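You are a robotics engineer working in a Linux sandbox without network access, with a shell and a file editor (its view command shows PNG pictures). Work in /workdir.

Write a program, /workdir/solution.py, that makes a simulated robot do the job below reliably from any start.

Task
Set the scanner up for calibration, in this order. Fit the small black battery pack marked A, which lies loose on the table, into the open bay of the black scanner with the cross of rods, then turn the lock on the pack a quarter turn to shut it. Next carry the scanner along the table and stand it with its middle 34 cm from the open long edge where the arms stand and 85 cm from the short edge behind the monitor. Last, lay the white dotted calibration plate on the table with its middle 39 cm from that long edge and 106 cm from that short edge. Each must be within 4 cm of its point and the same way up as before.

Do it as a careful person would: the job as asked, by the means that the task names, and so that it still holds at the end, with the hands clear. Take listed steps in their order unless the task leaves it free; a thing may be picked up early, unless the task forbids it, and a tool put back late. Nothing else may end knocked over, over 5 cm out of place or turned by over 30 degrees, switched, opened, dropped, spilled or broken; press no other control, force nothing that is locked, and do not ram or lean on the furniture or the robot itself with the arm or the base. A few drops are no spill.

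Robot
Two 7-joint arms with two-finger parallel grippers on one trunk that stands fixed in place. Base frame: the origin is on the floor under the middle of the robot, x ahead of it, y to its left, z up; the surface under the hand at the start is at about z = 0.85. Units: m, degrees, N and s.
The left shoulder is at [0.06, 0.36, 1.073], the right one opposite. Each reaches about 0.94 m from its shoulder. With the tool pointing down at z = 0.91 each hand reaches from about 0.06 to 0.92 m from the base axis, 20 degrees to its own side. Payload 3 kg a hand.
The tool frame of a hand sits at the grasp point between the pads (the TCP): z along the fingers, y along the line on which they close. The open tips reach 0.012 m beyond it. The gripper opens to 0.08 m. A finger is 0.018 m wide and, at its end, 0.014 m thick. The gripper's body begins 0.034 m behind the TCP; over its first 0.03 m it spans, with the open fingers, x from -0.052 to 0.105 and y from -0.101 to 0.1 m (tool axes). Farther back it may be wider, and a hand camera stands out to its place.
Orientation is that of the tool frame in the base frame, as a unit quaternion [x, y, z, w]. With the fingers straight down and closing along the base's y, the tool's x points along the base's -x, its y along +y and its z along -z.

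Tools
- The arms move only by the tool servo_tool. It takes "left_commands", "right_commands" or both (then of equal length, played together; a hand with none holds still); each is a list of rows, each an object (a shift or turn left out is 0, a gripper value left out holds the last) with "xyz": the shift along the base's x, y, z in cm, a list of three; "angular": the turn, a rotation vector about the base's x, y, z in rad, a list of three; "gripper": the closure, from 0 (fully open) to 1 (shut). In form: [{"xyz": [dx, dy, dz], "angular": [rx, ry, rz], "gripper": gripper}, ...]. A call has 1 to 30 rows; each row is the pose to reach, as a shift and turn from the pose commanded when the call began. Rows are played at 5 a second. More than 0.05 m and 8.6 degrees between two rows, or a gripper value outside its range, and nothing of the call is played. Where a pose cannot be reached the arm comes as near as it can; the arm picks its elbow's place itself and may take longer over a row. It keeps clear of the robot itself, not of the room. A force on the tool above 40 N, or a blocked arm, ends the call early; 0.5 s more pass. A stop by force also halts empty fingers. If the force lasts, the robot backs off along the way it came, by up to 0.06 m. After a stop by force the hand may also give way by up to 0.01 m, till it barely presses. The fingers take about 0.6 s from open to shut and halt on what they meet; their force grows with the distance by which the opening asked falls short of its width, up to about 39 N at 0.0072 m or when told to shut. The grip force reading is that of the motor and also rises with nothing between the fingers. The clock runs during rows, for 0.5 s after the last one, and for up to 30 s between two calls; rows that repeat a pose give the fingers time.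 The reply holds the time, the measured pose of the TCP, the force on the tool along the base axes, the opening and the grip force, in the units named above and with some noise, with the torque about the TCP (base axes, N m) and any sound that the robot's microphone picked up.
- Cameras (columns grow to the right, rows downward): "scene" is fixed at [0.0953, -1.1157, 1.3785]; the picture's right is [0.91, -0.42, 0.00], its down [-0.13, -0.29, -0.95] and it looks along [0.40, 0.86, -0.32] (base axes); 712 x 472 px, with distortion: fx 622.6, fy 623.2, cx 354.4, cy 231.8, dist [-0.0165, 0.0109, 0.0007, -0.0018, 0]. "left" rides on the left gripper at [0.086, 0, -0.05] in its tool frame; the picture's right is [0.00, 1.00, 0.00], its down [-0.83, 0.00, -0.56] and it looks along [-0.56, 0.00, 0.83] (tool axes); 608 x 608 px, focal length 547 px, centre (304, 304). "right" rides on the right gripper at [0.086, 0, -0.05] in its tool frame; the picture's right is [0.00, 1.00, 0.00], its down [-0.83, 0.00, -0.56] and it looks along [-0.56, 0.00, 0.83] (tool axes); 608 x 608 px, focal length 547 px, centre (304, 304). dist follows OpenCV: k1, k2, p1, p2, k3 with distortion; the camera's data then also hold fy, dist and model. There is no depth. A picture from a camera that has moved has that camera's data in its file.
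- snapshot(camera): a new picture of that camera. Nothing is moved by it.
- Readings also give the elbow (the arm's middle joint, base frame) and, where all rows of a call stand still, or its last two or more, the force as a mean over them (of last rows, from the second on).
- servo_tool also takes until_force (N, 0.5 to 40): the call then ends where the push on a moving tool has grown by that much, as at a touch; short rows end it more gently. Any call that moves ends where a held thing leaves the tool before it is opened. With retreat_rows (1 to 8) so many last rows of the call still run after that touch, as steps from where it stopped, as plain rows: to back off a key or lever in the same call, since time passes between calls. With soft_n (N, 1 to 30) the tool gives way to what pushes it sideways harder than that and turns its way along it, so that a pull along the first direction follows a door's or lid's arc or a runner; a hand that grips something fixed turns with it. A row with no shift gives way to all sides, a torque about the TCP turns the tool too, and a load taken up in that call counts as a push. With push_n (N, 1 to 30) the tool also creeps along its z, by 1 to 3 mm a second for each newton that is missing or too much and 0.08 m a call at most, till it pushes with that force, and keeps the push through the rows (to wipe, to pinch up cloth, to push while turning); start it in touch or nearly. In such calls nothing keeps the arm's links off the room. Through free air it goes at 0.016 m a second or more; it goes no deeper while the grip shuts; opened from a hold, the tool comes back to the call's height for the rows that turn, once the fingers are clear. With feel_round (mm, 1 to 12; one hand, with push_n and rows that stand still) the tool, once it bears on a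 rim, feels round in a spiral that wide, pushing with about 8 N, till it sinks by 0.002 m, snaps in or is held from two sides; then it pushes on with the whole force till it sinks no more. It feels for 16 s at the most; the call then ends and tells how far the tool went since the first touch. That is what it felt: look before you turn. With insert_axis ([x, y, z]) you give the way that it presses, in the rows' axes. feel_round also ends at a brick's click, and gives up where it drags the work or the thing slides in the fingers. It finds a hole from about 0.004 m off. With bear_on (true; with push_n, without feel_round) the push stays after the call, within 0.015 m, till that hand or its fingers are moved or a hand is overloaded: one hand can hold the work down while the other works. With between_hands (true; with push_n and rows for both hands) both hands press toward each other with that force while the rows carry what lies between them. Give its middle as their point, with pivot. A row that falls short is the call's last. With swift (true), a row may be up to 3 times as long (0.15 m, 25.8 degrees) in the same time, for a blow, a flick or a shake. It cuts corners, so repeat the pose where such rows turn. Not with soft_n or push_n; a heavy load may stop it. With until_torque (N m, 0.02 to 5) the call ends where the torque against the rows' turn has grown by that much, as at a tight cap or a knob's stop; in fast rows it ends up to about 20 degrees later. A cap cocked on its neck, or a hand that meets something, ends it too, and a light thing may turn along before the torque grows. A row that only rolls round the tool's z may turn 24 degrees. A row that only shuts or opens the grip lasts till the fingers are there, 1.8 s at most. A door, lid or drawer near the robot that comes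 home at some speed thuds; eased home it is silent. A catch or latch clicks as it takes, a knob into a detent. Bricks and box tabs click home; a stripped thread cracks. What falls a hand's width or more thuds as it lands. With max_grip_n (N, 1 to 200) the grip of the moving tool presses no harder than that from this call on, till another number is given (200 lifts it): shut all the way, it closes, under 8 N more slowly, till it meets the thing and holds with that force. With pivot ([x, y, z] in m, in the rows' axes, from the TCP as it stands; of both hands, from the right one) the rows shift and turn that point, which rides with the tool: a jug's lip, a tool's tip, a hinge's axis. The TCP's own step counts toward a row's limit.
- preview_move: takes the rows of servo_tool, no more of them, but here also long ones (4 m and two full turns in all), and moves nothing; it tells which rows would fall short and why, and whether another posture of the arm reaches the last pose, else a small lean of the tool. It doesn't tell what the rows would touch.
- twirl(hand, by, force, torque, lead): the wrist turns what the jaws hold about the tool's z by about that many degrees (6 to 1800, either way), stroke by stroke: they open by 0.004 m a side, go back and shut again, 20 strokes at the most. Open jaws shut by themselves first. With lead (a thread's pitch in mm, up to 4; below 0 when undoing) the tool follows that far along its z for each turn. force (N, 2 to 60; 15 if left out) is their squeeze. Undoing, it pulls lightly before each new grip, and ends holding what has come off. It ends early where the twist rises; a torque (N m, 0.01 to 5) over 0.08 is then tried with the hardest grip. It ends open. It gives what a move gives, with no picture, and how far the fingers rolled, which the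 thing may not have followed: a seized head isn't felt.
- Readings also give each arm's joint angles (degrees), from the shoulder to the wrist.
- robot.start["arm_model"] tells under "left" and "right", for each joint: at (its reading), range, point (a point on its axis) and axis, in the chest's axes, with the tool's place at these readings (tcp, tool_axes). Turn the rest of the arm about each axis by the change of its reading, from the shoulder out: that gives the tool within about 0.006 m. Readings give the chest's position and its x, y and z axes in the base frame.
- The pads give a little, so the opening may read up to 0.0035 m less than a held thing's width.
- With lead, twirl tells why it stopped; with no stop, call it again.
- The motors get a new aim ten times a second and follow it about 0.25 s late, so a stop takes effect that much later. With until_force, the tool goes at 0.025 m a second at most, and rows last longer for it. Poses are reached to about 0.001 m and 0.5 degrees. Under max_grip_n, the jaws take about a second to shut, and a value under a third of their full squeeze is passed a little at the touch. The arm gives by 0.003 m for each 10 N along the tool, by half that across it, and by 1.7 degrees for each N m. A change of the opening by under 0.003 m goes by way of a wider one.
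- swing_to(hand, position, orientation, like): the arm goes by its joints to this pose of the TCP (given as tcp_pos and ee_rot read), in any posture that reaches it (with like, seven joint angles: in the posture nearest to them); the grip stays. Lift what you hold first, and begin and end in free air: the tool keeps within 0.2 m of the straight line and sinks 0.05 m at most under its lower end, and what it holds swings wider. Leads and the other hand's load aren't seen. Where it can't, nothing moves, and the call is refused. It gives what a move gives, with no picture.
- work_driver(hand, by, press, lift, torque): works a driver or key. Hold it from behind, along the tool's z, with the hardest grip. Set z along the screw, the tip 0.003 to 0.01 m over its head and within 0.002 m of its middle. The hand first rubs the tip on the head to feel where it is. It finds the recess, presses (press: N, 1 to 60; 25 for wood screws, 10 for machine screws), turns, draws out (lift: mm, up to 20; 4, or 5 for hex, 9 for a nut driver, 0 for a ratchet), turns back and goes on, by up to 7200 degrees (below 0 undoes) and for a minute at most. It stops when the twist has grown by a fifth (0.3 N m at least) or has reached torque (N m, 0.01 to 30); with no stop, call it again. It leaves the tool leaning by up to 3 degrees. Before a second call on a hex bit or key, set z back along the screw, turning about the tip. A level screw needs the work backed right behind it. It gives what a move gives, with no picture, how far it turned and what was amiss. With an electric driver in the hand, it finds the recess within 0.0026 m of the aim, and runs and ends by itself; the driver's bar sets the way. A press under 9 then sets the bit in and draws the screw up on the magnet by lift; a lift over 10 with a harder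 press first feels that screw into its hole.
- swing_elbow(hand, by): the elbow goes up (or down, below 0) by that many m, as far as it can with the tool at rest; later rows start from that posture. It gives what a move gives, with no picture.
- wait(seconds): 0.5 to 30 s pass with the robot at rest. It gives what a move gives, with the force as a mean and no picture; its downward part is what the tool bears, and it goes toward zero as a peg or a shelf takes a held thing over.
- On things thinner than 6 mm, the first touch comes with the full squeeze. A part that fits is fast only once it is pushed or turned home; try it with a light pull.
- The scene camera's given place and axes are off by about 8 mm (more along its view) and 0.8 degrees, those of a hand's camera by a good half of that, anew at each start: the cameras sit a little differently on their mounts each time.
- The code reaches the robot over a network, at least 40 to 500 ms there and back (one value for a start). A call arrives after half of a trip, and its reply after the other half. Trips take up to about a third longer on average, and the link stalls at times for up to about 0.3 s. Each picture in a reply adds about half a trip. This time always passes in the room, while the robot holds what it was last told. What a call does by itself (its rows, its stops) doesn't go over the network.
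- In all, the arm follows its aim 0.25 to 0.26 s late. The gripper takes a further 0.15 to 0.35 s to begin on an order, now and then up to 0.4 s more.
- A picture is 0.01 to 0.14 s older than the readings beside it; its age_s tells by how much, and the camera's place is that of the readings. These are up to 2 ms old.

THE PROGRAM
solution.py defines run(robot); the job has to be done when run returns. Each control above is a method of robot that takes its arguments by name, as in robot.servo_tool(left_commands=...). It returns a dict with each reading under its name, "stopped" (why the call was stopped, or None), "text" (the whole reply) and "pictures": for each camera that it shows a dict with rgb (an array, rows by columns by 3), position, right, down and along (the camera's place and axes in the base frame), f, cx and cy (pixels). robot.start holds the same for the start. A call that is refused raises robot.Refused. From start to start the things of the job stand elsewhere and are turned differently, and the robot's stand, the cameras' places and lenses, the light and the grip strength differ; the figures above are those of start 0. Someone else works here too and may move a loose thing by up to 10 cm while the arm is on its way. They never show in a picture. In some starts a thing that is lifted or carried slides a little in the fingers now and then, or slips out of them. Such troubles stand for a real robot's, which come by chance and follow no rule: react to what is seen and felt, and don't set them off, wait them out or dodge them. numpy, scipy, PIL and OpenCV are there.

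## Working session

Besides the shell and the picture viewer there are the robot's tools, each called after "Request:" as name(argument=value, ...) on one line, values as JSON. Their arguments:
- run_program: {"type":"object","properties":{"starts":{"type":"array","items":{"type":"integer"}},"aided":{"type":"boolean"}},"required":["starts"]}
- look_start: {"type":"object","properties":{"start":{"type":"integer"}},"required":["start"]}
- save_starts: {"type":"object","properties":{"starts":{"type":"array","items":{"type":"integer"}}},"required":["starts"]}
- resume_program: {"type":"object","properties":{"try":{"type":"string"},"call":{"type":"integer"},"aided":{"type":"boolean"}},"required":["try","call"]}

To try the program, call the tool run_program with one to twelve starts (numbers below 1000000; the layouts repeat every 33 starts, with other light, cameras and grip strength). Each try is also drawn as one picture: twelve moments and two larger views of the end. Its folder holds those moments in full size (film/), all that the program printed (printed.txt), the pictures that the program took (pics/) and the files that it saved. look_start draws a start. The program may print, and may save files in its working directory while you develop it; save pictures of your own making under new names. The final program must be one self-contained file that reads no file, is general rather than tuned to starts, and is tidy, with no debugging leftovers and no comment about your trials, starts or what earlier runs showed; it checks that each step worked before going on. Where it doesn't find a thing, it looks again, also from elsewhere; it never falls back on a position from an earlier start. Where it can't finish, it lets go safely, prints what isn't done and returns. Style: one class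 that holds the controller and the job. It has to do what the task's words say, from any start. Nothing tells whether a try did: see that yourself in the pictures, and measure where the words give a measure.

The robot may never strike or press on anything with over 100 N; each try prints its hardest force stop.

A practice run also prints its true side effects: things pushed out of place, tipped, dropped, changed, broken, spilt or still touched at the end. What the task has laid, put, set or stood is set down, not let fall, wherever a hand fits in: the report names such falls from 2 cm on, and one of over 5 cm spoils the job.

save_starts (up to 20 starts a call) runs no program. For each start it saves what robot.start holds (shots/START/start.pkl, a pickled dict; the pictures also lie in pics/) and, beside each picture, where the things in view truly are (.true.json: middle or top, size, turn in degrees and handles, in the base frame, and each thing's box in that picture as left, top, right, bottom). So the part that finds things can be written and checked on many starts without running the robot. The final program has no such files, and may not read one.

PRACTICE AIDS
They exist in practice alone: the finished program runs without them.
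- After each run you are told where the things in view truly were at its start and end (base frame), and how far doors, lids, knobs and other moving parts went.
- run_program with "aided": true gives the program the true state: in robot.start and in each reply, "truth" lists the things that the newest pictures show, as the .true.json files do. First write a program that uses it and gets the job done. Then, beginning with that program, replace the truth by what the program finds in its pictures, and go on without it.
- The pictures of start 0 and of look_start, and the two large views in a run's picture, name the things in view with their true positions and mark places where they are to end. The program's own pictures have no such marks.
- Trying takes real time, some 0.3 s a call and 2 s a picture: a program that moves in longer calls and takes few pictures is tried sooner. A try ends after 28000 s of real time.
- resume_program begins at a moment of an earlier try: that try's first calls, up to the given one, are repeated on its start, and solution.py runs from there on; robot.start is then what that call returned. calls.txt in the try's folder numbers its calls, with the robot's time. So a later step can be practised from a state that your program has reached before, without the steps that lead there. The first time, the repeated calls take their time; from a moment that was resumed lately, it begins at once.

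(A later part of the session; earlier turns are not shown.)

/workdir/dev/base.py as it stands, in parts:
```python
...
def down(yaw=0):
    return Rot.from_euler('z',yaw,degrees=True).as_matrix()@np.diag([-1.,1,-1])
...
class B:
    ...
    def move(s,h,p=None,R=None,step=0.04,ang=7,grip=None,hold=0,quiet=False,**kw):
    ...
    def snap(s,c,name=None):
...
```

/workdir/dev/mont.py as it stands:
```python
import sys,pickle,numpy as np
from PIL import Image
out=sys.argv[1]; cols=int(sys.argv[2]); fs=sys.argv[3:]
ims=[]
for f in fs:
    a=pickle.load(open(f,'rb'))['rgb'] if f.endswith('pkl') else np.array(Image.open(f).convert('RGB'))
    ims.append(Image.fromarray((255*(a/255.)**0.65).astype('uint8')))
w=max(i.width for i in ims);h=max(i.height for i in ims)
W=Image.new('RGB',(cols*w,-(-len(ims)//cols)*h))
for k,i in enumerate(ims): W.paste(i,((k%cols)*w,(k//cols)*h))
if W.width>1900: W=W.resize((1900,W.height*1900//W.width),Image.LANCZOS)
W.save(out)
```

Request:
run_program(starts=[0], aided=true)

```text
start 0: the program ran to its end; ended at 59 s after 36 calls; force stops 0; side effects: scanner/cap is still touched; picture: runs/004_start0/film.png
truly, at the start (base frame, m): laser scanner middle [0.729, 0.418, 0.939], turned 40.0 degrees; scanner battery lock middle [0.6, 0.089, 0.885], turned to 90.0 degrees (shut 0.0, open 90.0); scanning table middle top [0.775, -0.07, 0.85], turned 0.0 degrees; calibration plate middle [0.638, -0.346, 0.858], turned 110.0 degrees; scanning table near end top [0.78, -0.23, 0.85], turned 0.0 degrees; battery pack middle [0.6, 0.1, 0.865], turned 0.0 degrees; upright monitor middle [0.64, 0.711, 1.185], turned 0.0 degrees
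truly, at the end (base frame, m): laser scanner middle [0.729, 0.418, 0.939], turned 40.0 degrees; scanner battery lock middle [0.55, 0.188, 1.211], turned to 90.0 degrees (shut 0.0, open 90.0); calibration plate middle [0.65, -0.308, 0.858], turned 112.0 degrees; battery pack middle [0.55, 0.199, 1.191], turned 0.0 degrees; cell top drawer middle [0.572, -0.431, 0.672], slid to 0.0 (shut 0.0, open 0.4); print button middle [0.722, -0.64, 0.904], slid to -0.0 (shut 0.0, open 0.003); light button middle [0.722, -0.685, 0.904], slid to -0.0 (shut 0.0, open 0.003); main switch middle [0.775, -0.68, 0.911], turned to 90.0 degrees (shut 0.0, open 90.0); emergency stop button middle [0.725, -0.748, 0.925], slid to 0.0 (shut 0.0, open 0.008); zero button middle [0.974, -0.51, 0.984], slid to -0.0 (shut 0.0, open 0.003); gauge lifting lever middle [0.953, -0.557, 1.0], turned to -0.0 degrees (shut 0.0, open 70.0); gauge plunger middle [0.99, -0.51, 0.915], slid to -0.0 (shut 0.0, open 0.028); height gauge middle [1.01, -0.51, 0.97], turned 0.0 degrees; cell middle drawer middle [0.566, -0.431, 0.493], slid to 0.0 (shut 0.0, open 0.4)
truly, parts that move: scanner battery lock turns from 0 (shut) to 90 (open) degrees: 90 at the start, 90 to 90 on the way, 90 at the end; print button slides from 0 (shut) to 3 (open) mm: -0 at the start, -0 to -0 on the way, -0 at the end; cell top drawer slides from 0 (shut) to 400 (open) mm: 0 at the start, 0 to 0 on the way, 0 at the end; light button slides from 0 (shut) to 3 (open) mm: -0 at the start, -0 to -0 on the way, -0 at the end; main switch turns from 0 (shut) to 90 (open) degrees: 90 at the start, 90 to 90 on the way, 90 at the end; emergency stop button slides from 0 (shut) to 8 (open) mm: 0 at the start, 0 to 0 on the way, 0 at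 the end; zero button slides from 0 (shut) to 3 (open) mm: -0 at the start, -0 to -0 on the way, -0 at the end; gauge lifting lever turns from 0 (shut) to 70 (open) degrees: -0 at the start, -0 to -0 on the way, -0 at the end
   [ 1.60045773e-05, -5.65761808e-03, -9.99983995e-01]]))
t=36.0 left to [0.55 0.05 1.22] got [0.5496 0.0499 1.2198] err 0.5mm 0.24deg F [-0.2, 0.0, -1.4] T [-0.01, 0.07, 0.0] w 0.0357 g 39.0 q [12.9, -7.6, 4.0, 121.6, 78.0, 67.3, -108.5] stop None
t=39.6 left to [0.55 0.2  1.2 ] got [0.5495 0.1997 1.1994] err 0.8mm 0.30deg F [0.2, 0.5, -1.0] T [0.03, 0.0, 0.02] w 0.0357 g 38.5 q [6.4, -8.9, 10.9, 109.6, 1.5, 78.9, -73.0] stop None
t=42.0 right to [ 0.55 -0.3   1.15] got [ 0.5493 -0.3004  1.1495] err 0.9mm 0.41deg F [0.2, 0.4, -0.5] T [-0.01, -0.01, 0.0] w 0.0801 g 0.0 q [20.0, -12.5, -12.1, 120.6, -2.5, 71.5, -55.8] stop None
t=44.3 right to [ 0.6247 -0.3997  0.916 ] got [ 0.6242 -0.3998  0.9159] err 0.5mm 0.13deg F [0.1, -0.2, 0.3] T [0.02, -0.01, -0.03] w 0.0801 g 0.1 q [12.3, 15.7, -16.5, 123.5, 6.8, 41.6, -73.6] stop None
t=47.3 right to [ 0.6247 -0.3997  0.864 ] got [ 0.6246 -0.3999  0.864 ] err 0.2mm 0.13deg F [-0.8, -0.1, 0.5] T [0.01, -0.03, 0.01] w 0.0801 g 0.0 q [13.5, 22.0, -17.3, 123.9, 11.2, 35.5, -76.6] stop None
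t=50.0 right to [ 0.6247 -0.3997  0.864 ] got [ 0.6248 -0.3996  0.8639] err 0.2mm 0.20deg F [-0.1, 0.2, -0.1] T [0.05, 0.0, 0.03] w 0.0 g 28.2 q [13.5, 22.1, -17.3, 123.8, 11.2, 35.6, -76.6] stop None
[{'name': 'calibration plate', 'centre': [0.65, -0.308, 0.858], 'size': [0.13, 0.1, 0.016], 'yaw': 112.0, 'tilt': 0, 'foot_top_z': [0.85, 0.866]}]
t=53.1 right to [ 0.6247 -0.3997  0.881 ] got [ 0.6245 -0.3997  0.8806] err 0.4mm 0.20deg F [-0.5, -0.1, -0.1] T [-0.02, 0.03, -0.01] w 0.0 g 27.2 q [13.8, 20.0, -17.8, 123.8, 10.1, 37.5, -75.8] stop None
[{'name': 'calibration plate', 'centre': [0.65, -0.308, 0.858], 'size': [0.13, 0.1, 0.016], 'yaw': 112.0, 'tilt': 0, 'foot_top_z': [0.85, 0.866]}]
t=55.3 right to [ 0.6247 -0.3997  0.866 ] got [ 0.6244 -0.3998  0.8657] err 0.4mm 0.20deg F [-0.1, -0.3, -0.2] T [0.01, -0.04, 0.06] w 0.0 g 28.4 q [13.2, 21.8, -17.1, 123.8, 11.0, 35.8, -76.4] stop None
t=57.2 right to [ 0.6247 -0.3997  0.866 ] got [ 0.6244 -0.3999  0.8658] err 0.4mm 0.20deg F [0.6, 0.2, -0.7] T [0.04, -0.01, 0.0] w 0.0799 g 0.0 q [13.3, 21.8, -17.1, 123.8, 10.9, 35.8, -76.4] stop None
t=58.5 right to [ 0.6247 -0.3997  0.916 ] got [ 0.624  -0.3996  0.9162] err 0.7mm 0.20deg F [-0.1, 0.1, -0.7] T [0.03, 0.0, 0.01] w 0.0799 g 0.1 q [14.1, 15.9, -18.4, 123.4, 7.6, 41.8, -74.2] stop None
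[{'name': 'calibration plate', 'centre': [0.65, -0.308, 0.858], 'size': [0.13, 0.1, 0.016], 'yaw': 112.0, 'tilt': 0, 'foot_top_z': [0.85, 0.866]}]
```

```bash
cd /workdir; head -20 runs/004_start0/printed.txt | cut -c1-230; python dev/mont.py pics/a.png 3 runs/004_start0/s0[015678].pkl
```

```text
t=1.9 right to [ 0.55 -0.35  1.2 ] got [ 0.5498 -0.3499  1.2001] err 0.2mm 0.28deg F [0.8, 0.2, 0.3] T [-0.01, 0.04, 0.03] w 0.0801 g 0.0 q [7.2, -13.2, -5.5, 114.2, -1.1, 78.9, 2.0] stop None
t=4.5 left to [0.575  0.2888 1.0595] got [0.575  0.2884 1.0598] err 0.5mm 0.23deg F [0.1, 0.6, 0.0] T [0.03, 0.01, 0.02] w 0.0803 g 0.3 q [-2.4, -11.5, 14.8, 139.8, -44.5, 36.6, 85.5] stop None
t=6.5 left to [0.6124 0.2683 1.0337] got [0.6129 0.2682 1.0331] err 0.8mm 0.29deg F [0.5, -0.1, -0.5] T [0.01, 0.01, -0.02] w 0.0803 g 0.1 q [-2.4, 1.1, 21.0, 129.1, -59.1, 50.6, 110.4] stop None
t=10.2 left to [0.56 0.15 1.05] got [0.5592 0.1501 1.0493] err 1.1mm 0.26deg F [-0.3, 0.1, -0.5] T [0.01, 0.0, 0.01] w 0.0803 g 0.0 q [5.0, 0.3, 17.7, 121.5, 0.1, 58.4, -7.3] stop None
t=13.1 left to [0.6  0.1  0.96] got [0.5998 0.1002 0.9596] err 0.5mm 0.20deg F [0.8, -0.4, -0.4] T [-0.01, 0.0, 0.0] w 0.0803 g 0.1 q [5.2, 17.0, 21.6, 114.7, -8.2, 49.6, -58.9] stop None
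t=15.4 left to [0.6   0.1   0.874] got [0.6002 0.1001 0.8736] err 0.5mm 0.20deg F [0.1, 0.8, 0.2] T [0.01, -0.02, -0.02] w 0.0803 g 0.0 q [7.0, 25.7, 19.1, 116.4, -12.9, 39.7, -55.8] stop None
t=18.1 left to [0.6   0.1   0.874] got [0.6002 0.1002 0.8736] err 0.5mm 0.20deg F [0.3, -0.4, 0.2] T [0.03, 0.03, 0.02] w 0.0357 g 38.8 q [7.0, 25.7, 19.1, 116.4, -12.9, 39.8, -55.8] stop None
t=20.4 left to [0.6  0.1  0.96] got [0.6005 0.1004 0.9595] err 0.8mm 0.20deg F [0.4, -0.5, -0.9] T [-0.01, 0.01, -0.01] w 0.0357 g 39.5 q [5.1, 17.1, 21.7, 114.6, -8.3, 49.6, -58.9] stop None
t=24.4 left to [0.55 0.15 1.2 ] got [0.5501 0.1507 1.2   ] err 0.7mm 0.16deg F [-0.1, -0.1, -1.2] T [-0.02, 0.0, -0.02] w 0.0357 g 38.8 q [4.5, -5.8, 17.7, 105.9, 1.7, 79.5, 21.9] stop None
t=28.4 right to [ 0.52   -0.0803  1.283 ] got [ 0.5193 -0.0798  1.2824] err 1.1mm 0.19deg F [-0.4, -0.6, 1.1] T [0.0, 0.0, -0.04] w 0.0801 g 0.1 q [37.6, -16.7, -18.0, 118.3, 52.7, 65.4, -88.4] stop None
(array([0.5499, 0.1504, 1.1998]), array([[-9.999960e-01, -1.999996e-03,  1.999996e-03],
       [-1.999996e-03,  9.999980e-01,  1.999996e-06],
       [-1.999996e-03, -1.999996e-06, -9.999980e-01]]))
t=32.4 left to [0.55 0.15 1.2 ] got [0.55   0.1499 1.2003] err 0.3mm 0.46deg F [-0.1, -0.3, -0.9] T [-0.01, -0.04, -0.03] w 0.0357 g 39.4 q [8.5, -5.4, 14.0, 105.5, 1.4, 80.0, -67.5] stop None
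(array([0.55  , 0.1499, 1.2003]), array([[-5.65761808e-03,  9.99967991e-01, -5.65761808e-03],
       [ 9.99983995e-01,  5.65761808e-03, -1.60045773e-05],
       [ 1.60045773e-05, -5.65761808e-03, -9.99983995e-01]]))
t=36.0 left to [0.55 0.05 1.22] got [0.5496 0.0499 1.2198] err 0.5mm 0.24deg F [-0.2, 0.0, -1.4] T [-0.01, 0.07, 0.0] w 0.0357 g 39.0 q [12.9, -7.6, 4.0, 121.6, 78.0, 67.3, -108.5] stop None
t=39.6 left to [0.55 0.2  1.2 ] got [0.5495 0.1997 1.1994] err 0.8mm 0.30deg F [0.2, 0.5, -1.0] T [0.03, 0.0, 0.02] w 0.0357 g 38.5 q [6.4, -8.9, 10.9, 109.6, 1.5, 78.9, -73.0] stop None
t=42.0 right to [ 0.55 -0.3   1.15] got [ 0.5493 -0.3004  1.1495] err 0.9mm 0.41deg F [0.2, 0.4, -0.5] T [-0.01, -0.01, 0.0] w 0.0801 g 0.0 q [20.0, -12.5, -12.1, 120.6, -2.5, 71.5, -55.8] stop None
```

View /workdir/pics/a.png

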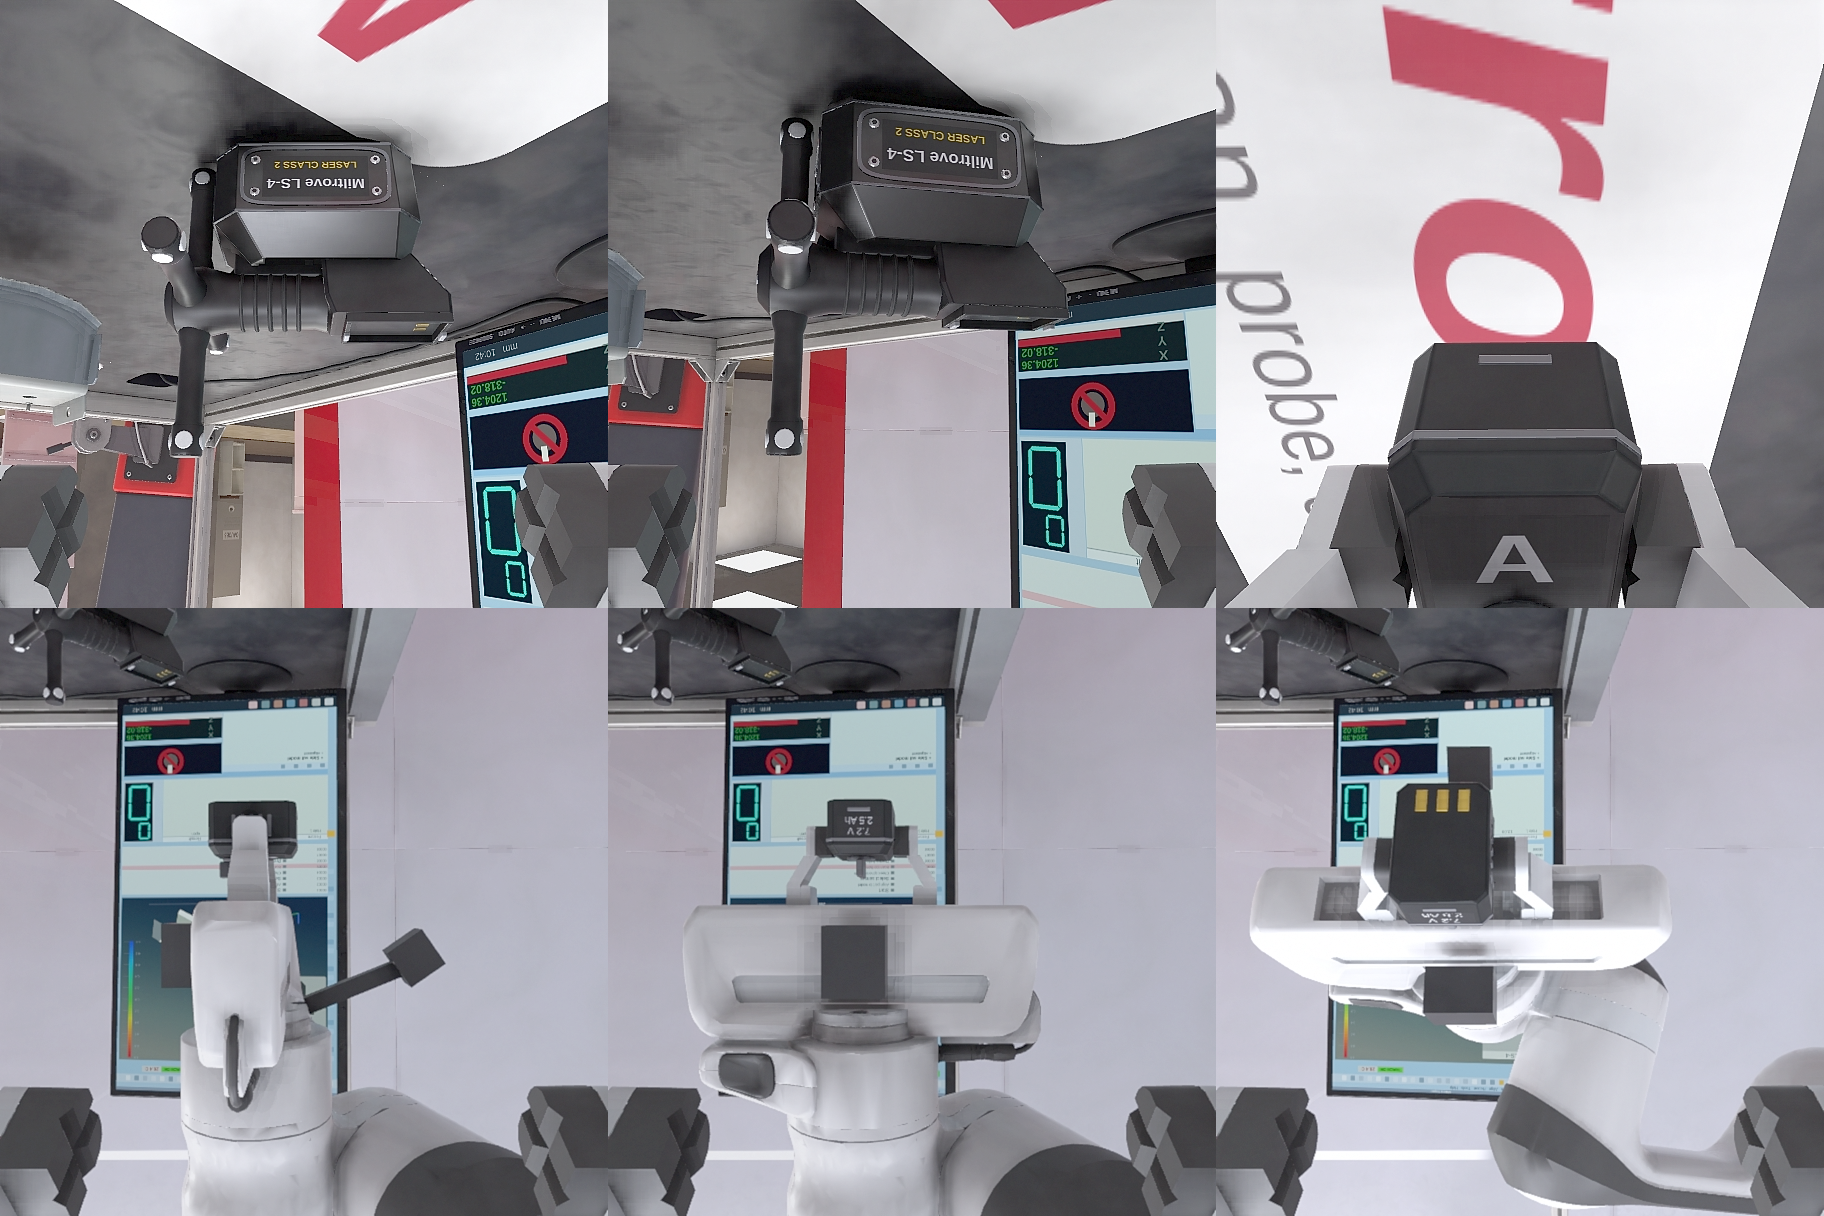

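```bash
cd /workdir; cat > dev/side.py <<'E'
import pickle,numpy as np,cv2
from scipy.spatial.transform import Rotation as Rot
m=np.array([0.0017,0.0057,-0.0051,0.0104,-0.0044,-0.0001])
def proj(p,m,X):
    R=np.c_[p['right'],p['down'],p['along']]
    c=((X-p['position'])@R-m[:3])@Rot.from_rotvec(m[3:6]).as_matrix()
    return p['f']*c[...,:2]/c[...,2:]+303.5
def ortho(p,m,O,U,V,ur,vr,k=4000):
    u=np.arange(ur[0],ur[1],1/k); v=np.arange(vr[1],vr[0],-1/k)
    X=O+u[None,:,None]*U+v[:,None,None]*V
    q=proj(p,m,X).astype('float32')
    o=cv2.remap(p['rgb'],q[...,0],q[...,1],cv2.INTER_CUBIC); o=(255*(o/255.)**.5).astype('uint8')
    g=o.copy()
    for t in range(-200,300,10):
        x=int(round((t/1000-ur[0])*k)); y=int(round((vr[1]-t/1000)*k))
        cv2.line(g,(x,0),(x,3000),(0,255,255)); cv2.line(g,(0,y),(3000,y),(0,255,255))
    o=cv2.addWeighted(o,.8,g,.2,0)
    for t in range(-200,300,10):
        x=int(round((t/1000-ur[0])*k)); y=int(round((vr[1]-t/1000)*k))
        cv2.putText(o,str(t),(x-10,12),0,.35,(255,0,0)); cv2.putText(o,str(t),(0,y+4),0,.35,(255,0,0))
    return o
if __name__=='__main__':
    Rz=Rot.from_euler('z',40,degrees=True).as_matrix(); S=np.array([.729,.418,.85])
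    L=lambda r,i:pickle.load(open(f'runs/{r}_start0/s{i:02d}.pkl','rb'))
    a=ortho(L('004',1),m,S,Rz[:,1],Rz[:,2],(-.11,.11),(-.01,.21))
    b=ortho(L('003',1),m,S+[0,0,.09],Rz[:,1],-Rz[:,0],(-.11,.11),(-.11,.11))
    cv2.imwrite('pics/a.png',np.hstack([a[:880,:880],b[:880,:880]])[...,::-1])
    a=ortho(L('004',6),m*0,np.array([.55,.1504,1.2]),np.array([-1,0,0]),np.array([0,0,1]),(-.09,.13),(-.04,.18))
    b=ortho(L('004',7),m*0,np.array([.55,.1504,1.2]),np.array([1,0,0]),np.array([0,0,1]),(-.11,.11),(-.04,.18))
    cv2.imwrite('pics/b.png',np.hstack([a[:880,:880],b[:880,:880]])[...,::-1])
E
python dev/side.py
```

```text
(no output)
```

View /workdir/pics/a.png

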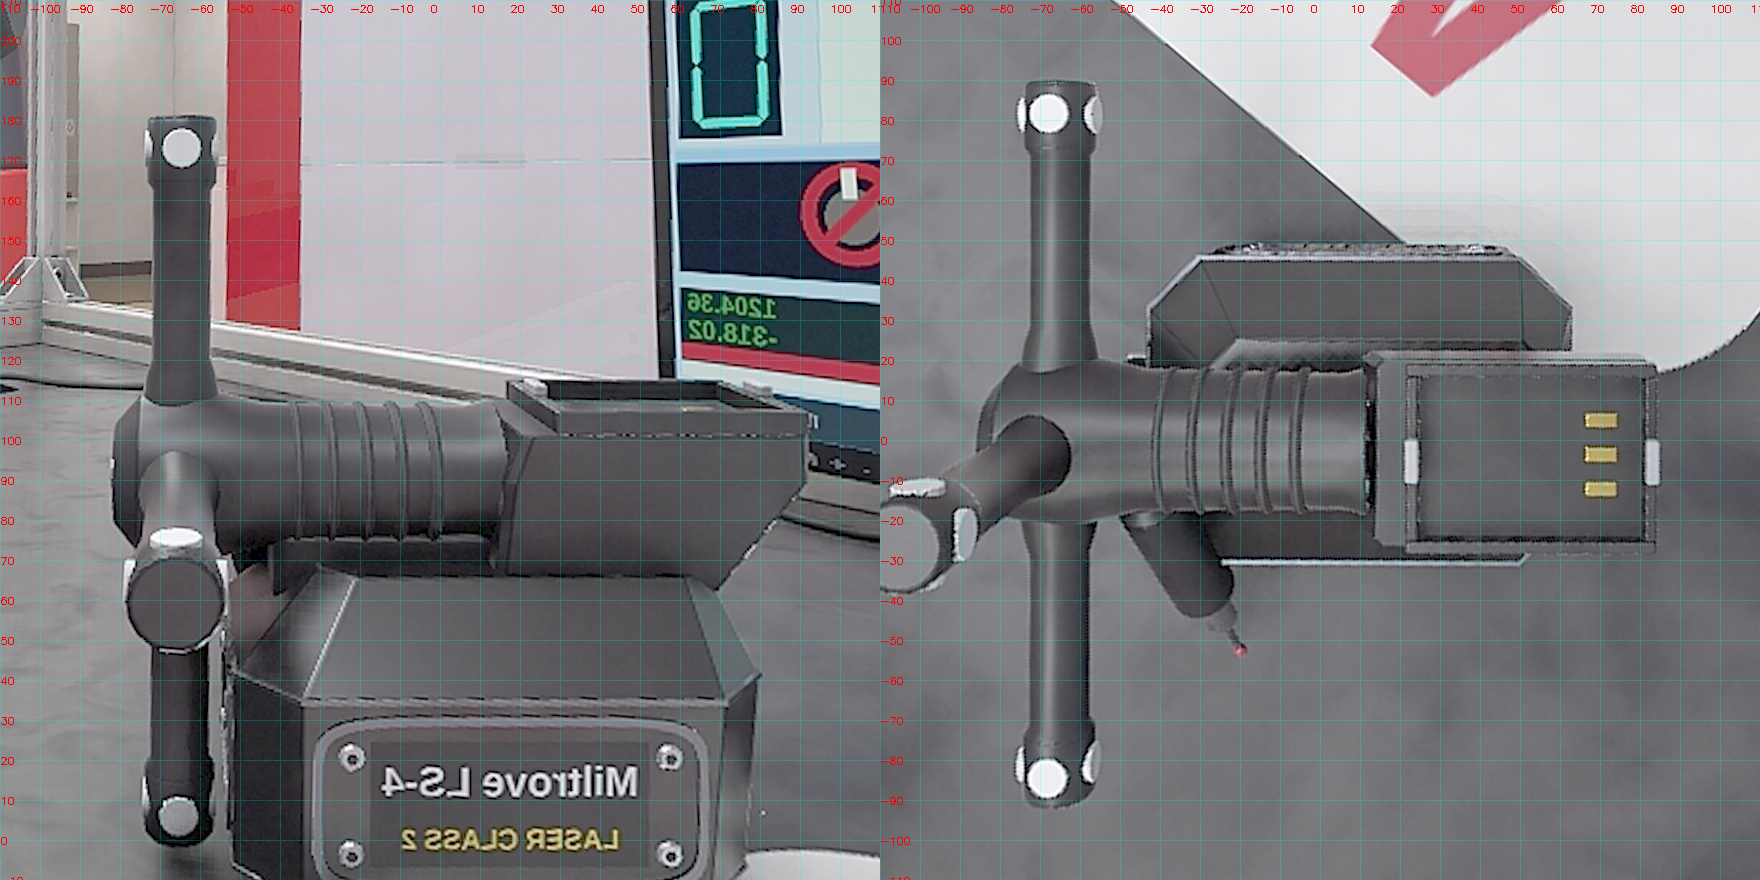

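View /workdir/pics/b.png

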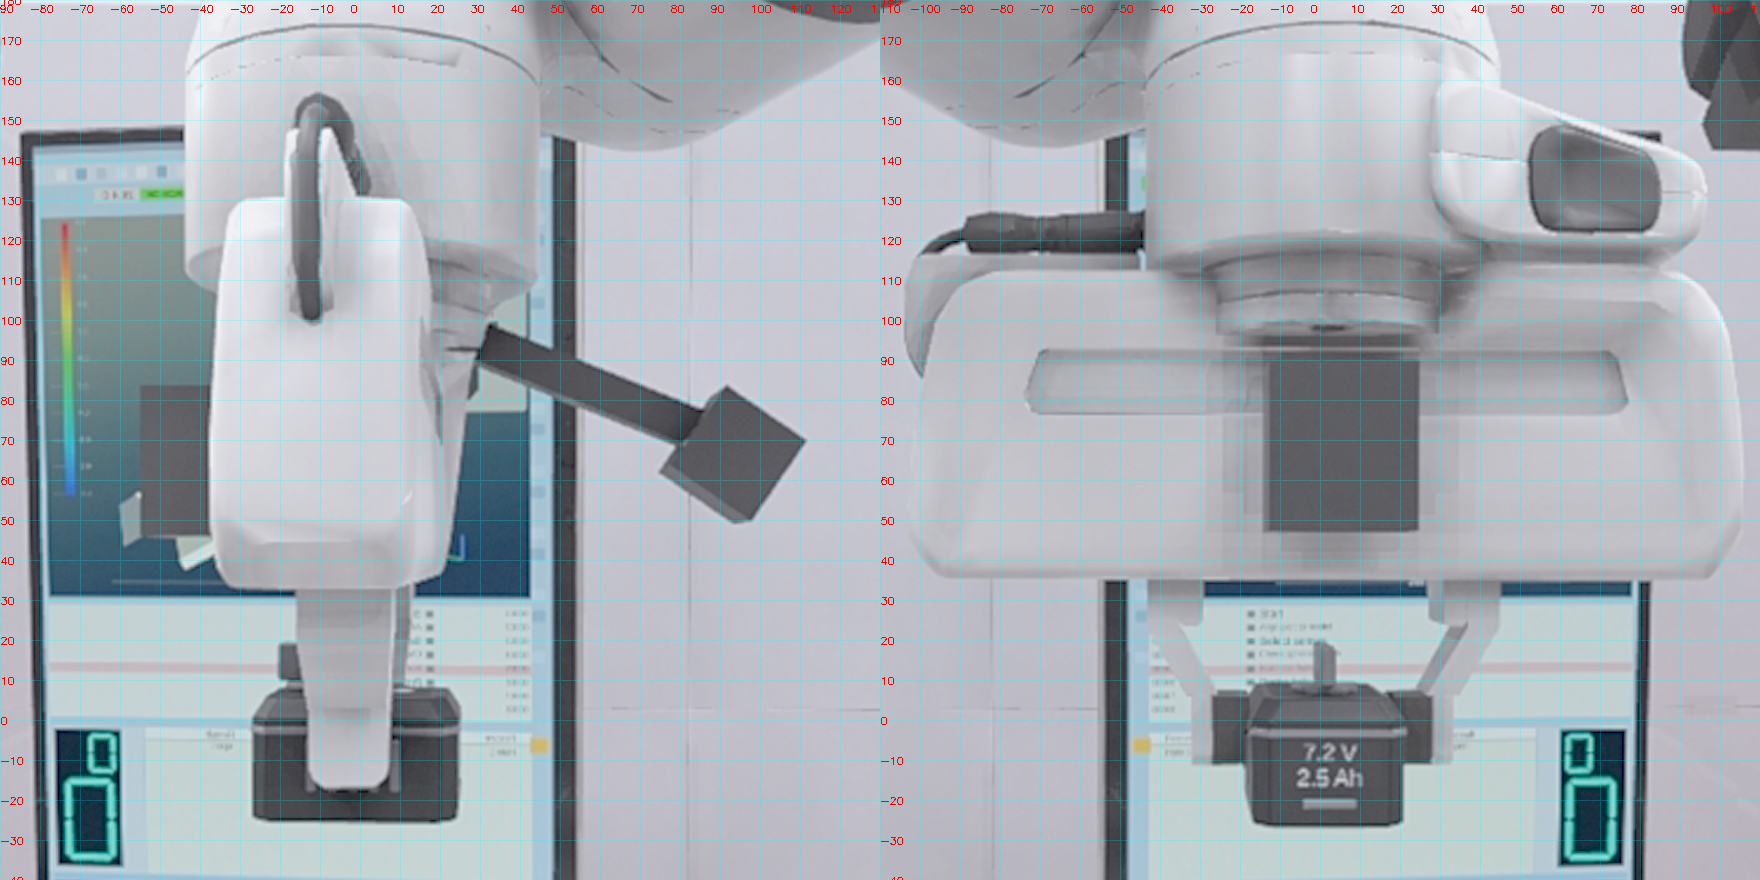

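```bash
cd /workdir; cat > dev/clear.py <<'E'
import numpy as np
from scipy.spatial import cKDTree, ConvexHull
from scipy.spatial.transform import Rotation as Rot
rng=np.random.default_rng(0)
def hull(P):
    P=np.array(P,float); H=ConvexHull(P); o=[P]
    for t in P[H.simplices]:
        A=np.linalg.norm(np.cross(t[1]-t[0],t[2]-t[0]))/2
        w=rng.dirichlet([1,1,1],int(A/2.5)+2); o.append(w@t)
    return np.vstack(o)
def rect(x0,x1,y0,y1,z): return [(x,y,z) for x in(x0,x1) for y in(y0,y1)]
def box(x0,x1,y0,y1,z0,z1): return hull(rect(x0,x1,y0,y1,z0)+rect(x0,x1,y0,y1,z1))
def cyl(a,b,r):
    a=np.array(a,float);b=np.array(b,float);d=(b-a)/np.linalg.norm(b-a);u=np.cross(d,[.3,.5,.7]);u/=np.linalg.norm(u);v=np.cross(d,u)
    return hull([p+r*(np.cos(t)*u+np.sin(t)*v) for p in(a,b) for t in np.arange(12)*np.pi/6])
S={'rod':np.vstack([cyl((0,-63,92),(0,-63,179),8),cyl((0,-63,162),(0,-63,179),9.5)]),'side':cyl((-87,-63,92),(87,-63,92),9),
'base':hull(rect(-38,38,-45,70,0)+rect(-38,38,-45,70,45)+rect(-24,24,-25,62,70)),'house':box(-21.5,21.5,14,81,67,114),
'pack':hull(rect(-18,18,26,76,106)+rect(-18,18,26,76,129)+rect(-14,14,30,72,136)),'lock':box(-10,10,38,43,136,148),'stylus':cyl((10,-45,75),(45,-25,55),9)}
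T={k:cKDTree(v) for k,v in S.items()}
def hand(w):
    H={'body':hull(rect(-22,22,-101,101,-34)+rect(-24,24,-101,101,-90)+rect(-32,32,-32,32,-102)),'box':box(-52,-20,-17,17,-84,-45),
    'cam':np.vstack([hull([(x,y,-h) for x,h in[(76,62),(96,48),(112,70),(92,84)] for y in(-14,14)]),cyl((30,0,-96),(85,0,-72),6)])}
    H['fing']=np.vstack([np.vstack([box(-9,9,w,w+14,-8,12),hull(rect(-10,10,w+9,w+14,-8)+rect(-11,11,w+12,w+26,-25)+rect(-11,11,w+12,w+26,-36))])*[1,s,1] for s in(1,-1)])
    return H
H=hand(26)
for cam in(1,-1):
  for roll in(0,25,30,35,40,-30,-35,-40):
    o=f'cam {cam} roll {roll}: '
    for y in(-20,-14,-8,-4,0):
        x=np.array([0,cam,0.]); z=np.array([-np.sin(np.radians(roll)),0,-np.cos(np.radians(roll))]); R=np.c_[x,np.cross(z,x),z]
        d=min((T[k].query(v@R.T+[0,y,92],distance_upper_bound=15)[0].min(),n,k) for n,v in H.items() for k in T)
        o+=f'y{y}: {d[0]:.1f} {d[1]}/{d[2]} | '
    print(o)
E
python dev/clear.py
```

```text
cam 1 roll 0: y-20: 0.3 box/rod | y-14: 0.2 box/rod | y-8: 0.2 box/rod | y-4: 0.0 box/rod | y0: 1.6 box/rod | 
cam 1 roll 25: y-20: 0.2 fing/base | y-14: 0.2 box/rod | y-8: 0.4 fing/base | y-4: 0.2 fing/base | y0: 0.1 fing/base | 
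cam 1 roll 30: y-20: 0.1 fing/base | y-14: 0.1 fing/base | y-8: 0.3 fing/base | y-4: 0.2 fing/base | y0: 0.3 fing/base | 
cam 1 roll 35: y-20: 0.2 fing/stylus | y-14: 0.4 fing/base | y-8: 0.3 fing/base | y-4: 0.3 fing/base | y0: 0.3 fing/base | 
cam 1 roll 40: y-20: 0.3 fing/stylus | y-14: 0.2 fing/base | y-8: 0.3 fing/base | y-4: 0.1 fing/base | y0: 0.4 fing/base | 
cam 1 roll -30: y-20: 0.1 fing/base | y-14: 0.2 fing/base | y-8: 0.2 fing/base | y-4: 0.2 fing/base | y0: 0.1 fing/base | 
cam 1 roll -35: y-20: 0.2 fing/base | y-14: 0.2 fing/base | y-8: 0.2 fing/base | y-4: 0.3 fing/base | y0: 0.3 fing/base | 
cam 1 roll -40: y-20: 0.2 fing/base | y-14: 0.3 fing/base | y-8: 0.2 fing/base | y-4: 0.4 fing/base | y0: 0.3 fing/base | 
cam -1 roll 0: y-20: 0.1 cam/rod | y-14: 0.1 box/lock | y-8: 0.2 box/lock | y-4: 0.1 cam/rod | y0: 0.1 cam/rod | 
cam -1 roll 25: y-20: 0.2 fing/base | y-14: 0.1 box/pack | y-8: 0.1 box/pack | y-4: 0.3 box/pack | y0: 0.0 box/pack | 
cam -1 roll 30: y-20: 0.1 fing/base | y-14: 0.1 box/lock | y-8: 0.2 fing/base | y-4: 0.1 fing/base | y0: 0.1 fing/base | 
cam -1 roll 35: y-20: 0.1 fing/stylus | y-14: 0.3 fing/base | y-8: 0.3 fing/base | y-4: 0.2 fing/base | y0: 0.4 fing/base | 
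cam -1 roll 40: y-20: 0.1 fing/base | y-14: 0.3 fing/base | y-8: 0.3 fing/base | y-4: 0.2 fing/base | y0: 0.1 fing/base | 
cam -1 roll -30: y-20: 0.2 fing/base | y-14: 0.2 box/lock | y-8: 0.1 fing/base | y-4: 0.2 box/lock | y0: 0.2 box/lock | 
cam -1 roll -35: y-20: 0.2 fing/base | y-14: 0.2 fing/base | y-8: 0.2 fing/base | y-4: 0.1 fing/base | y0: 0.2 fing/base | 
cam -1 roll -40: y-20: 0.2 fing/base | y-14: 0.2 fing/base | y-8: 0.3 fing/base | y-4: 0.4 fing/base | y0: 0.4 fing/base | 
```

```bash
cd /workdir; python - <<'E'
s=open('dev/clear.py').read().split('H=hand(26)')[0].replace('rect(-24,24,-25,62,70)','rect(-23,23,-25,62,74)')
exec(s)
H=hand(28)
for roll in(0,12):
  for z0 in (94,97):
   for pitch in(0,8,12,16):
    o=f'roll {roll} z {z0} pitch {pitch}: '
    for y in(-12,-9,-6,-3,0,3):
        R=Rot.from_euler('xy',[-pitch,roll],degrees=True).as_matrix()@np.array([[0,1,0],[1,0,0],[0,0,-1.]])
        d=min((T[k].query(v@R.T+[0,y,z0+up],distance_upper_bound=15)[0].min(),n,k) for n,v in H.items() for k in T for up in (0,25))
        o+=f'y{y}: {d[0]:.1f} {d[1]}/{d[2]} | '
    print(o)
E
cat > dev/e3.py <<'E'
def run(robot):
    b=B(robot)
    def snd():
        t=b.last['text']; print('   ',[l for l in t.split('\n') if not l.startswith(('left_','right_','chest','time'))],[k for k in b.last if not k.startswith(('left_','right_','chest','time'))])
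    def tr(n):
        o=robot.snapshot(camera='scene')
        print([t for t in o['truth'] if n in t['name']])
    Rz=Rot.from_euler('z',40,degrees=True).as_matrix(); S=np.array([.729,.418,.85])
    b.move('right',[0.55,-0.35,1.15],down(0))
    b.move('left',[0.6,0.1,0.96],down(-90),hold=2)
    b.move('left',[0.6,0.1,0.874],down(-90),step=0.02,hold=2)
    b.move('left',grip=1,hold=2)
    b.move('left',[0.6,0.1,1.07],down(-90))
    bay=S+Rz@[0,0.0513,0.106]
    b.move('left',bay+[0,0,0.11],down(-50),hold=2); b.snap('left')
    b.move('left',bay+[0,0,0.045],down(-50),step=.02,hold=2); b.snap('left')
    b.move('left',bay+[0,0,0.018],down(-50),step=.002,until_force=4); snd(); b.snap('left'); tr('a')
    b.move('left',hold=14,push_n=10); snd(); tr('pack')
    b.move('left',grip=0.3,hold=2); snd(); 
    b.move('left',bay+[0,0,0.11],down(-50),step=.01,hold=2); b.snap('left'); tr('batt')
    lock=bay+Rz@[0,-0.011,0.03]
    b.move('left',lock+[0,0,0.04],down(-50),grip=.75,hold=2)
    b.move('left',lock+[0,0,0.016],down(-50),step=.005,until_force=4,hold=1); b.snap('left')
    b.move('left',grip=1,hold=3,max_grip_n=15)
    for a in (30,60,80,90,97):
        b.move('left',R=down(-50-a),ang=3,until_torque=0.25,hold=2); snd(); tr('scanner')
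    b.move('left',grip=.75,hold=2,max_grip_n=200)
    b.move('left',lock+[0,0,0.08],step=.02)
    b.move('left',bay+[0,0,0.11],down(-50),step=.01,hold=2); b.snap('left')
    Rg=Rz@Rot.from_euler('x',-10,degrees=True).as_matrix()@down(-90); g=S+Rz@[0,-0.006,0.095]
    b.move('left',g+[0,0,0.11],Rg,grip=.3,hold=2); b.snap('left')
    b.move('left',g,Rg,step=.005,until_force=4,hold=1); b.snap('left')
    b.move('left',grip=1,hold=3); b.snap('left')
    b.last=robot.wait(seconds=2); print(b.last['left_force'],b.last['left_ft_torque'])
    b.move('left',g+[0,0,0.025],step=.005,hold=2); b.snap('left'); tr('laser')
    b.last=robot.wait(seconds=2); print(b.last['text'])
    Rz2=Rot.from_euler('z',60,degrees=True).as_matrix()
    g2=np.array([.73,-.02,.85])+Rz2@[0,-0.006,0.095]
    b.move('left',g2+[0,0,0.025],Rz2@Rz.T@Rg,step=.02,hold=2); tr('laser')
    b.move('left',g2+[0,0,-0.005],step=.003,until_force=8); snd()
    b.move('left',grip=.3,hold=2)
    b.move('left',g2+[0,0,0.13],step=.01); tr('laser')
    pl=np.array([0.638,-0.346,0.866])
    b.move('right',pl+[0,0,0.04],down(0),grip=.5,hold=1)
    b.move('right',pl+[0,0,0.0],down(0),step=.004,until_force=4); b.snap('right')
    for f in (4,8,14,22):
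        b.move('right',hold=8,push_n=f)
        b.move('right',b.cmd['right'][0]+[0.025,0,0],step=.003,push_n=f); snd(); tr('plate')
    b.move('right',b.cmd['right'][0]+[0,0,0.1])
E
cat dev/base.py dev/e3.py > solution.py
```

```text
roll 0 z 94 pitch 0: y-12: 0.1 box/rod | y-9: 0.2 box/rod | y-6: 0.1 box/rod | y-3: 0.1 box/rod | y0: 1.6 box/rod | y3: 0.9 body/pack | 
roll 0 z 94 pitch 8: y-12: 0.1 box/rod | y-9: 0.3 box/rod | y-6: 3.0 box/rod | y-3: 1.2 body/pack | y0: 0.1 body/pack | y3: 0.2 body/pack | 
roll 0 z 94 pitch 12: y-12: 1.0 box/rod | y-9: 3.8 box/rod | y-6: 1.1 body/pack | y-3: 0.2 body/pack | y0: 0.2 body/pack | y3: 0.2 body/pack | 
roll 0 z 94 pitch 16: y-12: 3.4 body/pack | y-9: 0.7 body/pack | y-6: 0.1 body/pack | y-3: 0.2 body/pack | y0: 0.1 body/lock | y3: 0.2 body/pack | 
roll 0 z 97 pitch 0: y-12: 0.2 box/rod | y-9: 0.2 box/rod | y-6: 0.2 box/rod | y-3: 0.1 box/rod | y0: 1.5 box/rod | y3: 1.9 body/pack | 
roll 0 z 97 pitch 8: y-12: 0.1 box/rod | y-9: 0.1 box/rod | y-6: 2.9 box/rod | y-3: 2.1 body/pack | y0: 0.1 body/pack | y3: 0.2 body/pack | 
roll 0 z 97 pitch 12: y-12: 1.0 box/rod | y-9: 3.6 box/rod | y-6: 2.1 body/pack | y-3: 0.2 body/pack | y0: 0.1 body/pack | y3: 0.1 body/pack | 
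roll 0 z 97 pitch 16: y-12: 4.6 body/pack | y-9: 1.9 body/pack | y-6: 0.2 body/pack | y-3: 0.2 body/pack | y0: 0.1 body/pack | y3: 0.2 body/pack | 
roll 12 z 94 pitch 0: y-12: 0.1 box/rod | y-9: 0.2 box/rod | y-6: 0.1 box/rod | y-3: 0.0 box/rod | y0: 1.5 box/rod | y3: 0.6 body/pack | 
roll 12 z 94 pitch 8: y-12: 0.1 box/rod | y-9: 0.2 box/rod | y-6: 2.4 fing/base | y-3: 0.4 body/pack | y0: 0.3 body/pack | y3: 0.3 body/pack | 
roll 12 z 94 pitch 12: y-12: 0.6 box/rod | y-9: 2.0 fing/base | y-6: 0.3 body/pack | y-3: 0.1 body/pack | y0: 0.2 body/pack | y3: 0.1 body/pack | 
roll 12 z 94 pitch 16: y-12: 1.6 fing/base | y-9: 0.2 body/pack | y-6: 0.3 body/pack | y-3: 0.1 body/pack | y0: 0.2 body/pack | y3: 0.2 body/pack | 
roll 12 z 97 pitch 0: y-12: 0.1 box/rod | y-9: 0.2 box/rod | y-6: 0.3 box/rod | y-3: 0.1 box/rod | y0: 1.5 box/rod | y3: 0.9 body/pack | 
roll 12 z 97 pitch 8: y-12: 0.1 box/rod | y-9: 0.2 box/rod | y-6: 2.6 box/rod | y-3: 1.4 body/pack | y0: 0.3 body/pack | y3: 0.3 body/pack | 
roll 12 z 97 pitch 12: y-12: 0.7 box/rod | y-9: 3.3 box/rod | y-6: 1.1 body/pack | y-3: 0.2 body/pack | y0: 0.1 body/pack | y3: 0.1 body/pack | 
roll 12 z 97 pitch 16: y-12: 3.4 body/pack | y-9: 0.9 body/pack | y-6: 0.3 body/pack | y-3: 0.2 body/pack | y0: 0.1 body/pack | y3: 0.1 body/lock | 
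```

Request:
run_program(starts=[0], aided=true)

```text
start 0: the program ran to its end; ended at 126 s after 69 calls; force stops 2, the hardest at 40 N; side effects: none; picture: runs/005_start0/film.png
truly, at the start (base frame, m): laser scanner middle [0.729, 0.418, 0.939], turned 40.0 degrees; scanner battery lock middle [0.6, 0.089, 0.885], turned to 90.0 degrees (shut 0.0, open 90.0); scanning table middle top [0.775, -0.07, 0.85], turned 0.0 degrees; calibration plate middle [0.638, -0.346, 0.858], turned 110.0 degrees; scanning table near end top [0.78, -0.23, 0.85], turned 0.0 degrees; battery pack middle [0.6, 0.1, 0.865], turned 0.0 degrees; upright monitor middle [0.64, 0.711, 1.185], turned 0.0 degrees
truly, at the end (base frame, m): laser scanner middle [0.735, -0.022, 0.939], turned 61.0 degrees; scanner battery lock middle [0.634, 0.215, 0.885], turned to 90.0 degrees (shut 0.0, open 90.0); scanning table middle top [0.775, -0.07, 0.85], turned 0.0 degrees; calibration plate middle [0.711, -0.346, 0.858], turned 110.0 degrees; scanning table near end top [0.78, -0.23, 0.85], turned 0.0 degrees; pressed steel rail middle [0.97, 0.019, 0.937], turned -2.0 degrees; print button middle [0.722, -0.64, 0.904], slid to -0.0 (shut 0.0, open 0.003); zero button middle [0.974, -0.51, 0.984], slid to -0.0 (shut 0.0, open 0.003); gauge lifting lever middle [0.953, -0.557, 1.0], turned to -0.0 degrees (shut 0.0, open 70.0); gauge plunger middle [0.99, -0.51, 0.915], slid to -0.0 (shut 0.0, open 0.028); cell top drawer middle [0.572, -0.431, 0.672], slid to 0.0 (shut 0.0, open 0.4); height gauge middle [1.01, -0.51, 0.97], turned 0.0 degrees; battery pack middle [0.632, 0.226, 0.865], turned 13.0 degrees; main switch middle [0.775, -0.68, 0.911],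 turned to 90.0 degrees (shut 0.0, open 90.0); light button middle [0.722, -0.685, 0.904], slid to -0.0 (shut 0.0, open 0.003); emergency stop button middle [0.725, -0.748, 0.925], slid to 0.0 (shut 0.0, open 0.008)
truly, parts that move: scanner battery lock turns from 0 (shut) to 90 (open) degrees: 90 at the start, 90 to 90 on the way, 90 at the end; print button slides from 0 (shut) to 3 (open) mm: -0 at the start, -0 to -0 on the way, -0 at the end; light button slides from 0 (shut) to 3 (open) mm: -0 at the start, -0 to -0 on the way, -0 at the end; cell top drawer slides from 0 (shut) to 400 (open) mm: 0 at the start, 0 to 0 on the way, 0 at the end; main switch turns from 0 (shut) to 90 (open) degrees: 90 at the start, 90 to 90 on the way, 90 at the end; zero button slides from 0 (shut) to 3 (open) mm: -0 at the start, -0 to -0 on the way, -0 at the end; gauge plunger slides from 0 (shut) to 28 (open) mm: -0 at the start, -0 to -0 on the way, -0 at the end; gauge lifting lever turns from 0 (shut) to 70 (open) degrees: -0 at the start, -0 to -0 on the way, -0 at the end
6, 3.0, 40.8, -0.6] stop stopped in row 6 (right hand): the force on the tool passed its limit at 40 N (the readings are from after the stop); the commanded pose is now the measured one
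    ["right joints allow a turn about the tool's z of: [150.0, -240.0]", 'stops so far: 2, the hardest at 40 N', 'stopped in row 6 (right hand): the force on the tool passed its limit at 40 N (the readings are from after the stop); the commanded pose is now the measured one'] ['stopped', 'text', "right joints allow a turn about the tool's z of", 'stops so far', 'stopped in row 6 (right hand)', 'truth', 'pictures']
[{'name': 'calibration plate', 'centre': [0.661, -0.346, 0.858], 'size': [0.13, 0.1, 0.016], 'yaw': 110.0, 'tilt': 0, 'foot_top_z': [0.85, 0.866]}]
t=116.8 right to [ 0.6718 -0.3457  0.8781] got [ 0.6718 -0.3457  0.8781] err 0.0mm 0.11deg F [-5.6, -0.5, 13.9] T [-0.01, 0.11, 0.0] w 0.0397 g 0.1 q [5.6, 25.7, -4.4, 113.6, 3.0, 40.7, -0.6] stop None
t=119.3 right to [ 0.6968 -0.3457  0.8781] got [ 0.6968 -0.346   0.8784] err 0.4mm 0.00deg F [-6.4, -0.3, 15.0] T [0.01, 0.17, 0.04] w 0.0397 g 0.1 q [5.3, 29.3, -4.3, 107.6, 3.1, 43.2, -0.7] stop None
    ["right joints allow a turn about the tool's z of: [150.0, -240.0]", 'stops so far: 2, the hardest at 40 N'] ['stopped', 'text', "right joints allow a turn about the tool's z of", 'stops so far', 'truth', 'pictures']
[{'name': 'calibration plate', 'centre': [0.685, -0.346, 0.858], 'size': [0.13, 0.1, 0.016], 'yaw': 110.0, 'tilt': 0, 'foot_top_z': [0.85, 0.866]}]
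t=122.1 right to [ 0.6968 -0.346   0.8784] got [ 0.6968 -0.346   0.8784] err 0.0mm 0.00deg F [-8.3, -0.2, 20.4] T [-0.03, 0.19, -0.02] w 0.0397 g 0.1 q [5.2, 29.3, -4.3, 107.6, 3.1, 43.1, -0.7] stop None
t=124.7 right to [ 0.7218 -0.346   0.8784] got [ 0.7223 -0.3456  0.8782] err 0.7mm 0.00deg F [-7.6, 0.0, 24.2] T [-0.01, 0.25, 0.01] w 0.0397 g 0.0 q [4.9, 33.2, -4.1, 101.0, 3.2, 45.8, -0.7] stop None
    ["right joints allow a turn about the tool's z of: [150.0, -240.0]", 'stops so far: 2, the hardest at 40 N'] ['stopped', 'text', "right joints allow a turn about the tool's z of", 'stops so far', 'truth', 'pictures']
[{'name': 'calibration plate', 'centre': [0.711, -0.346, 0.858], 'size': [0.13, 0.1, 0.016], 'yaw': 110.0, 'tilt': 0, 'foot_top_z': [0.85, 0.866]}]
t=126.4 right to [ 0.7223 -0.3456  0.9782] got [ 0.7223 -0.3463  0.9666] err 11.6mm 0.11deg F [-1.6, 0.6, 0.5] T [0.0, 0.02, -0.04] w 0.0397 g 0.1 q [5.1, 25.7, -4.5, 98.8, 2.4, 55.6, -0.2] stop None
```

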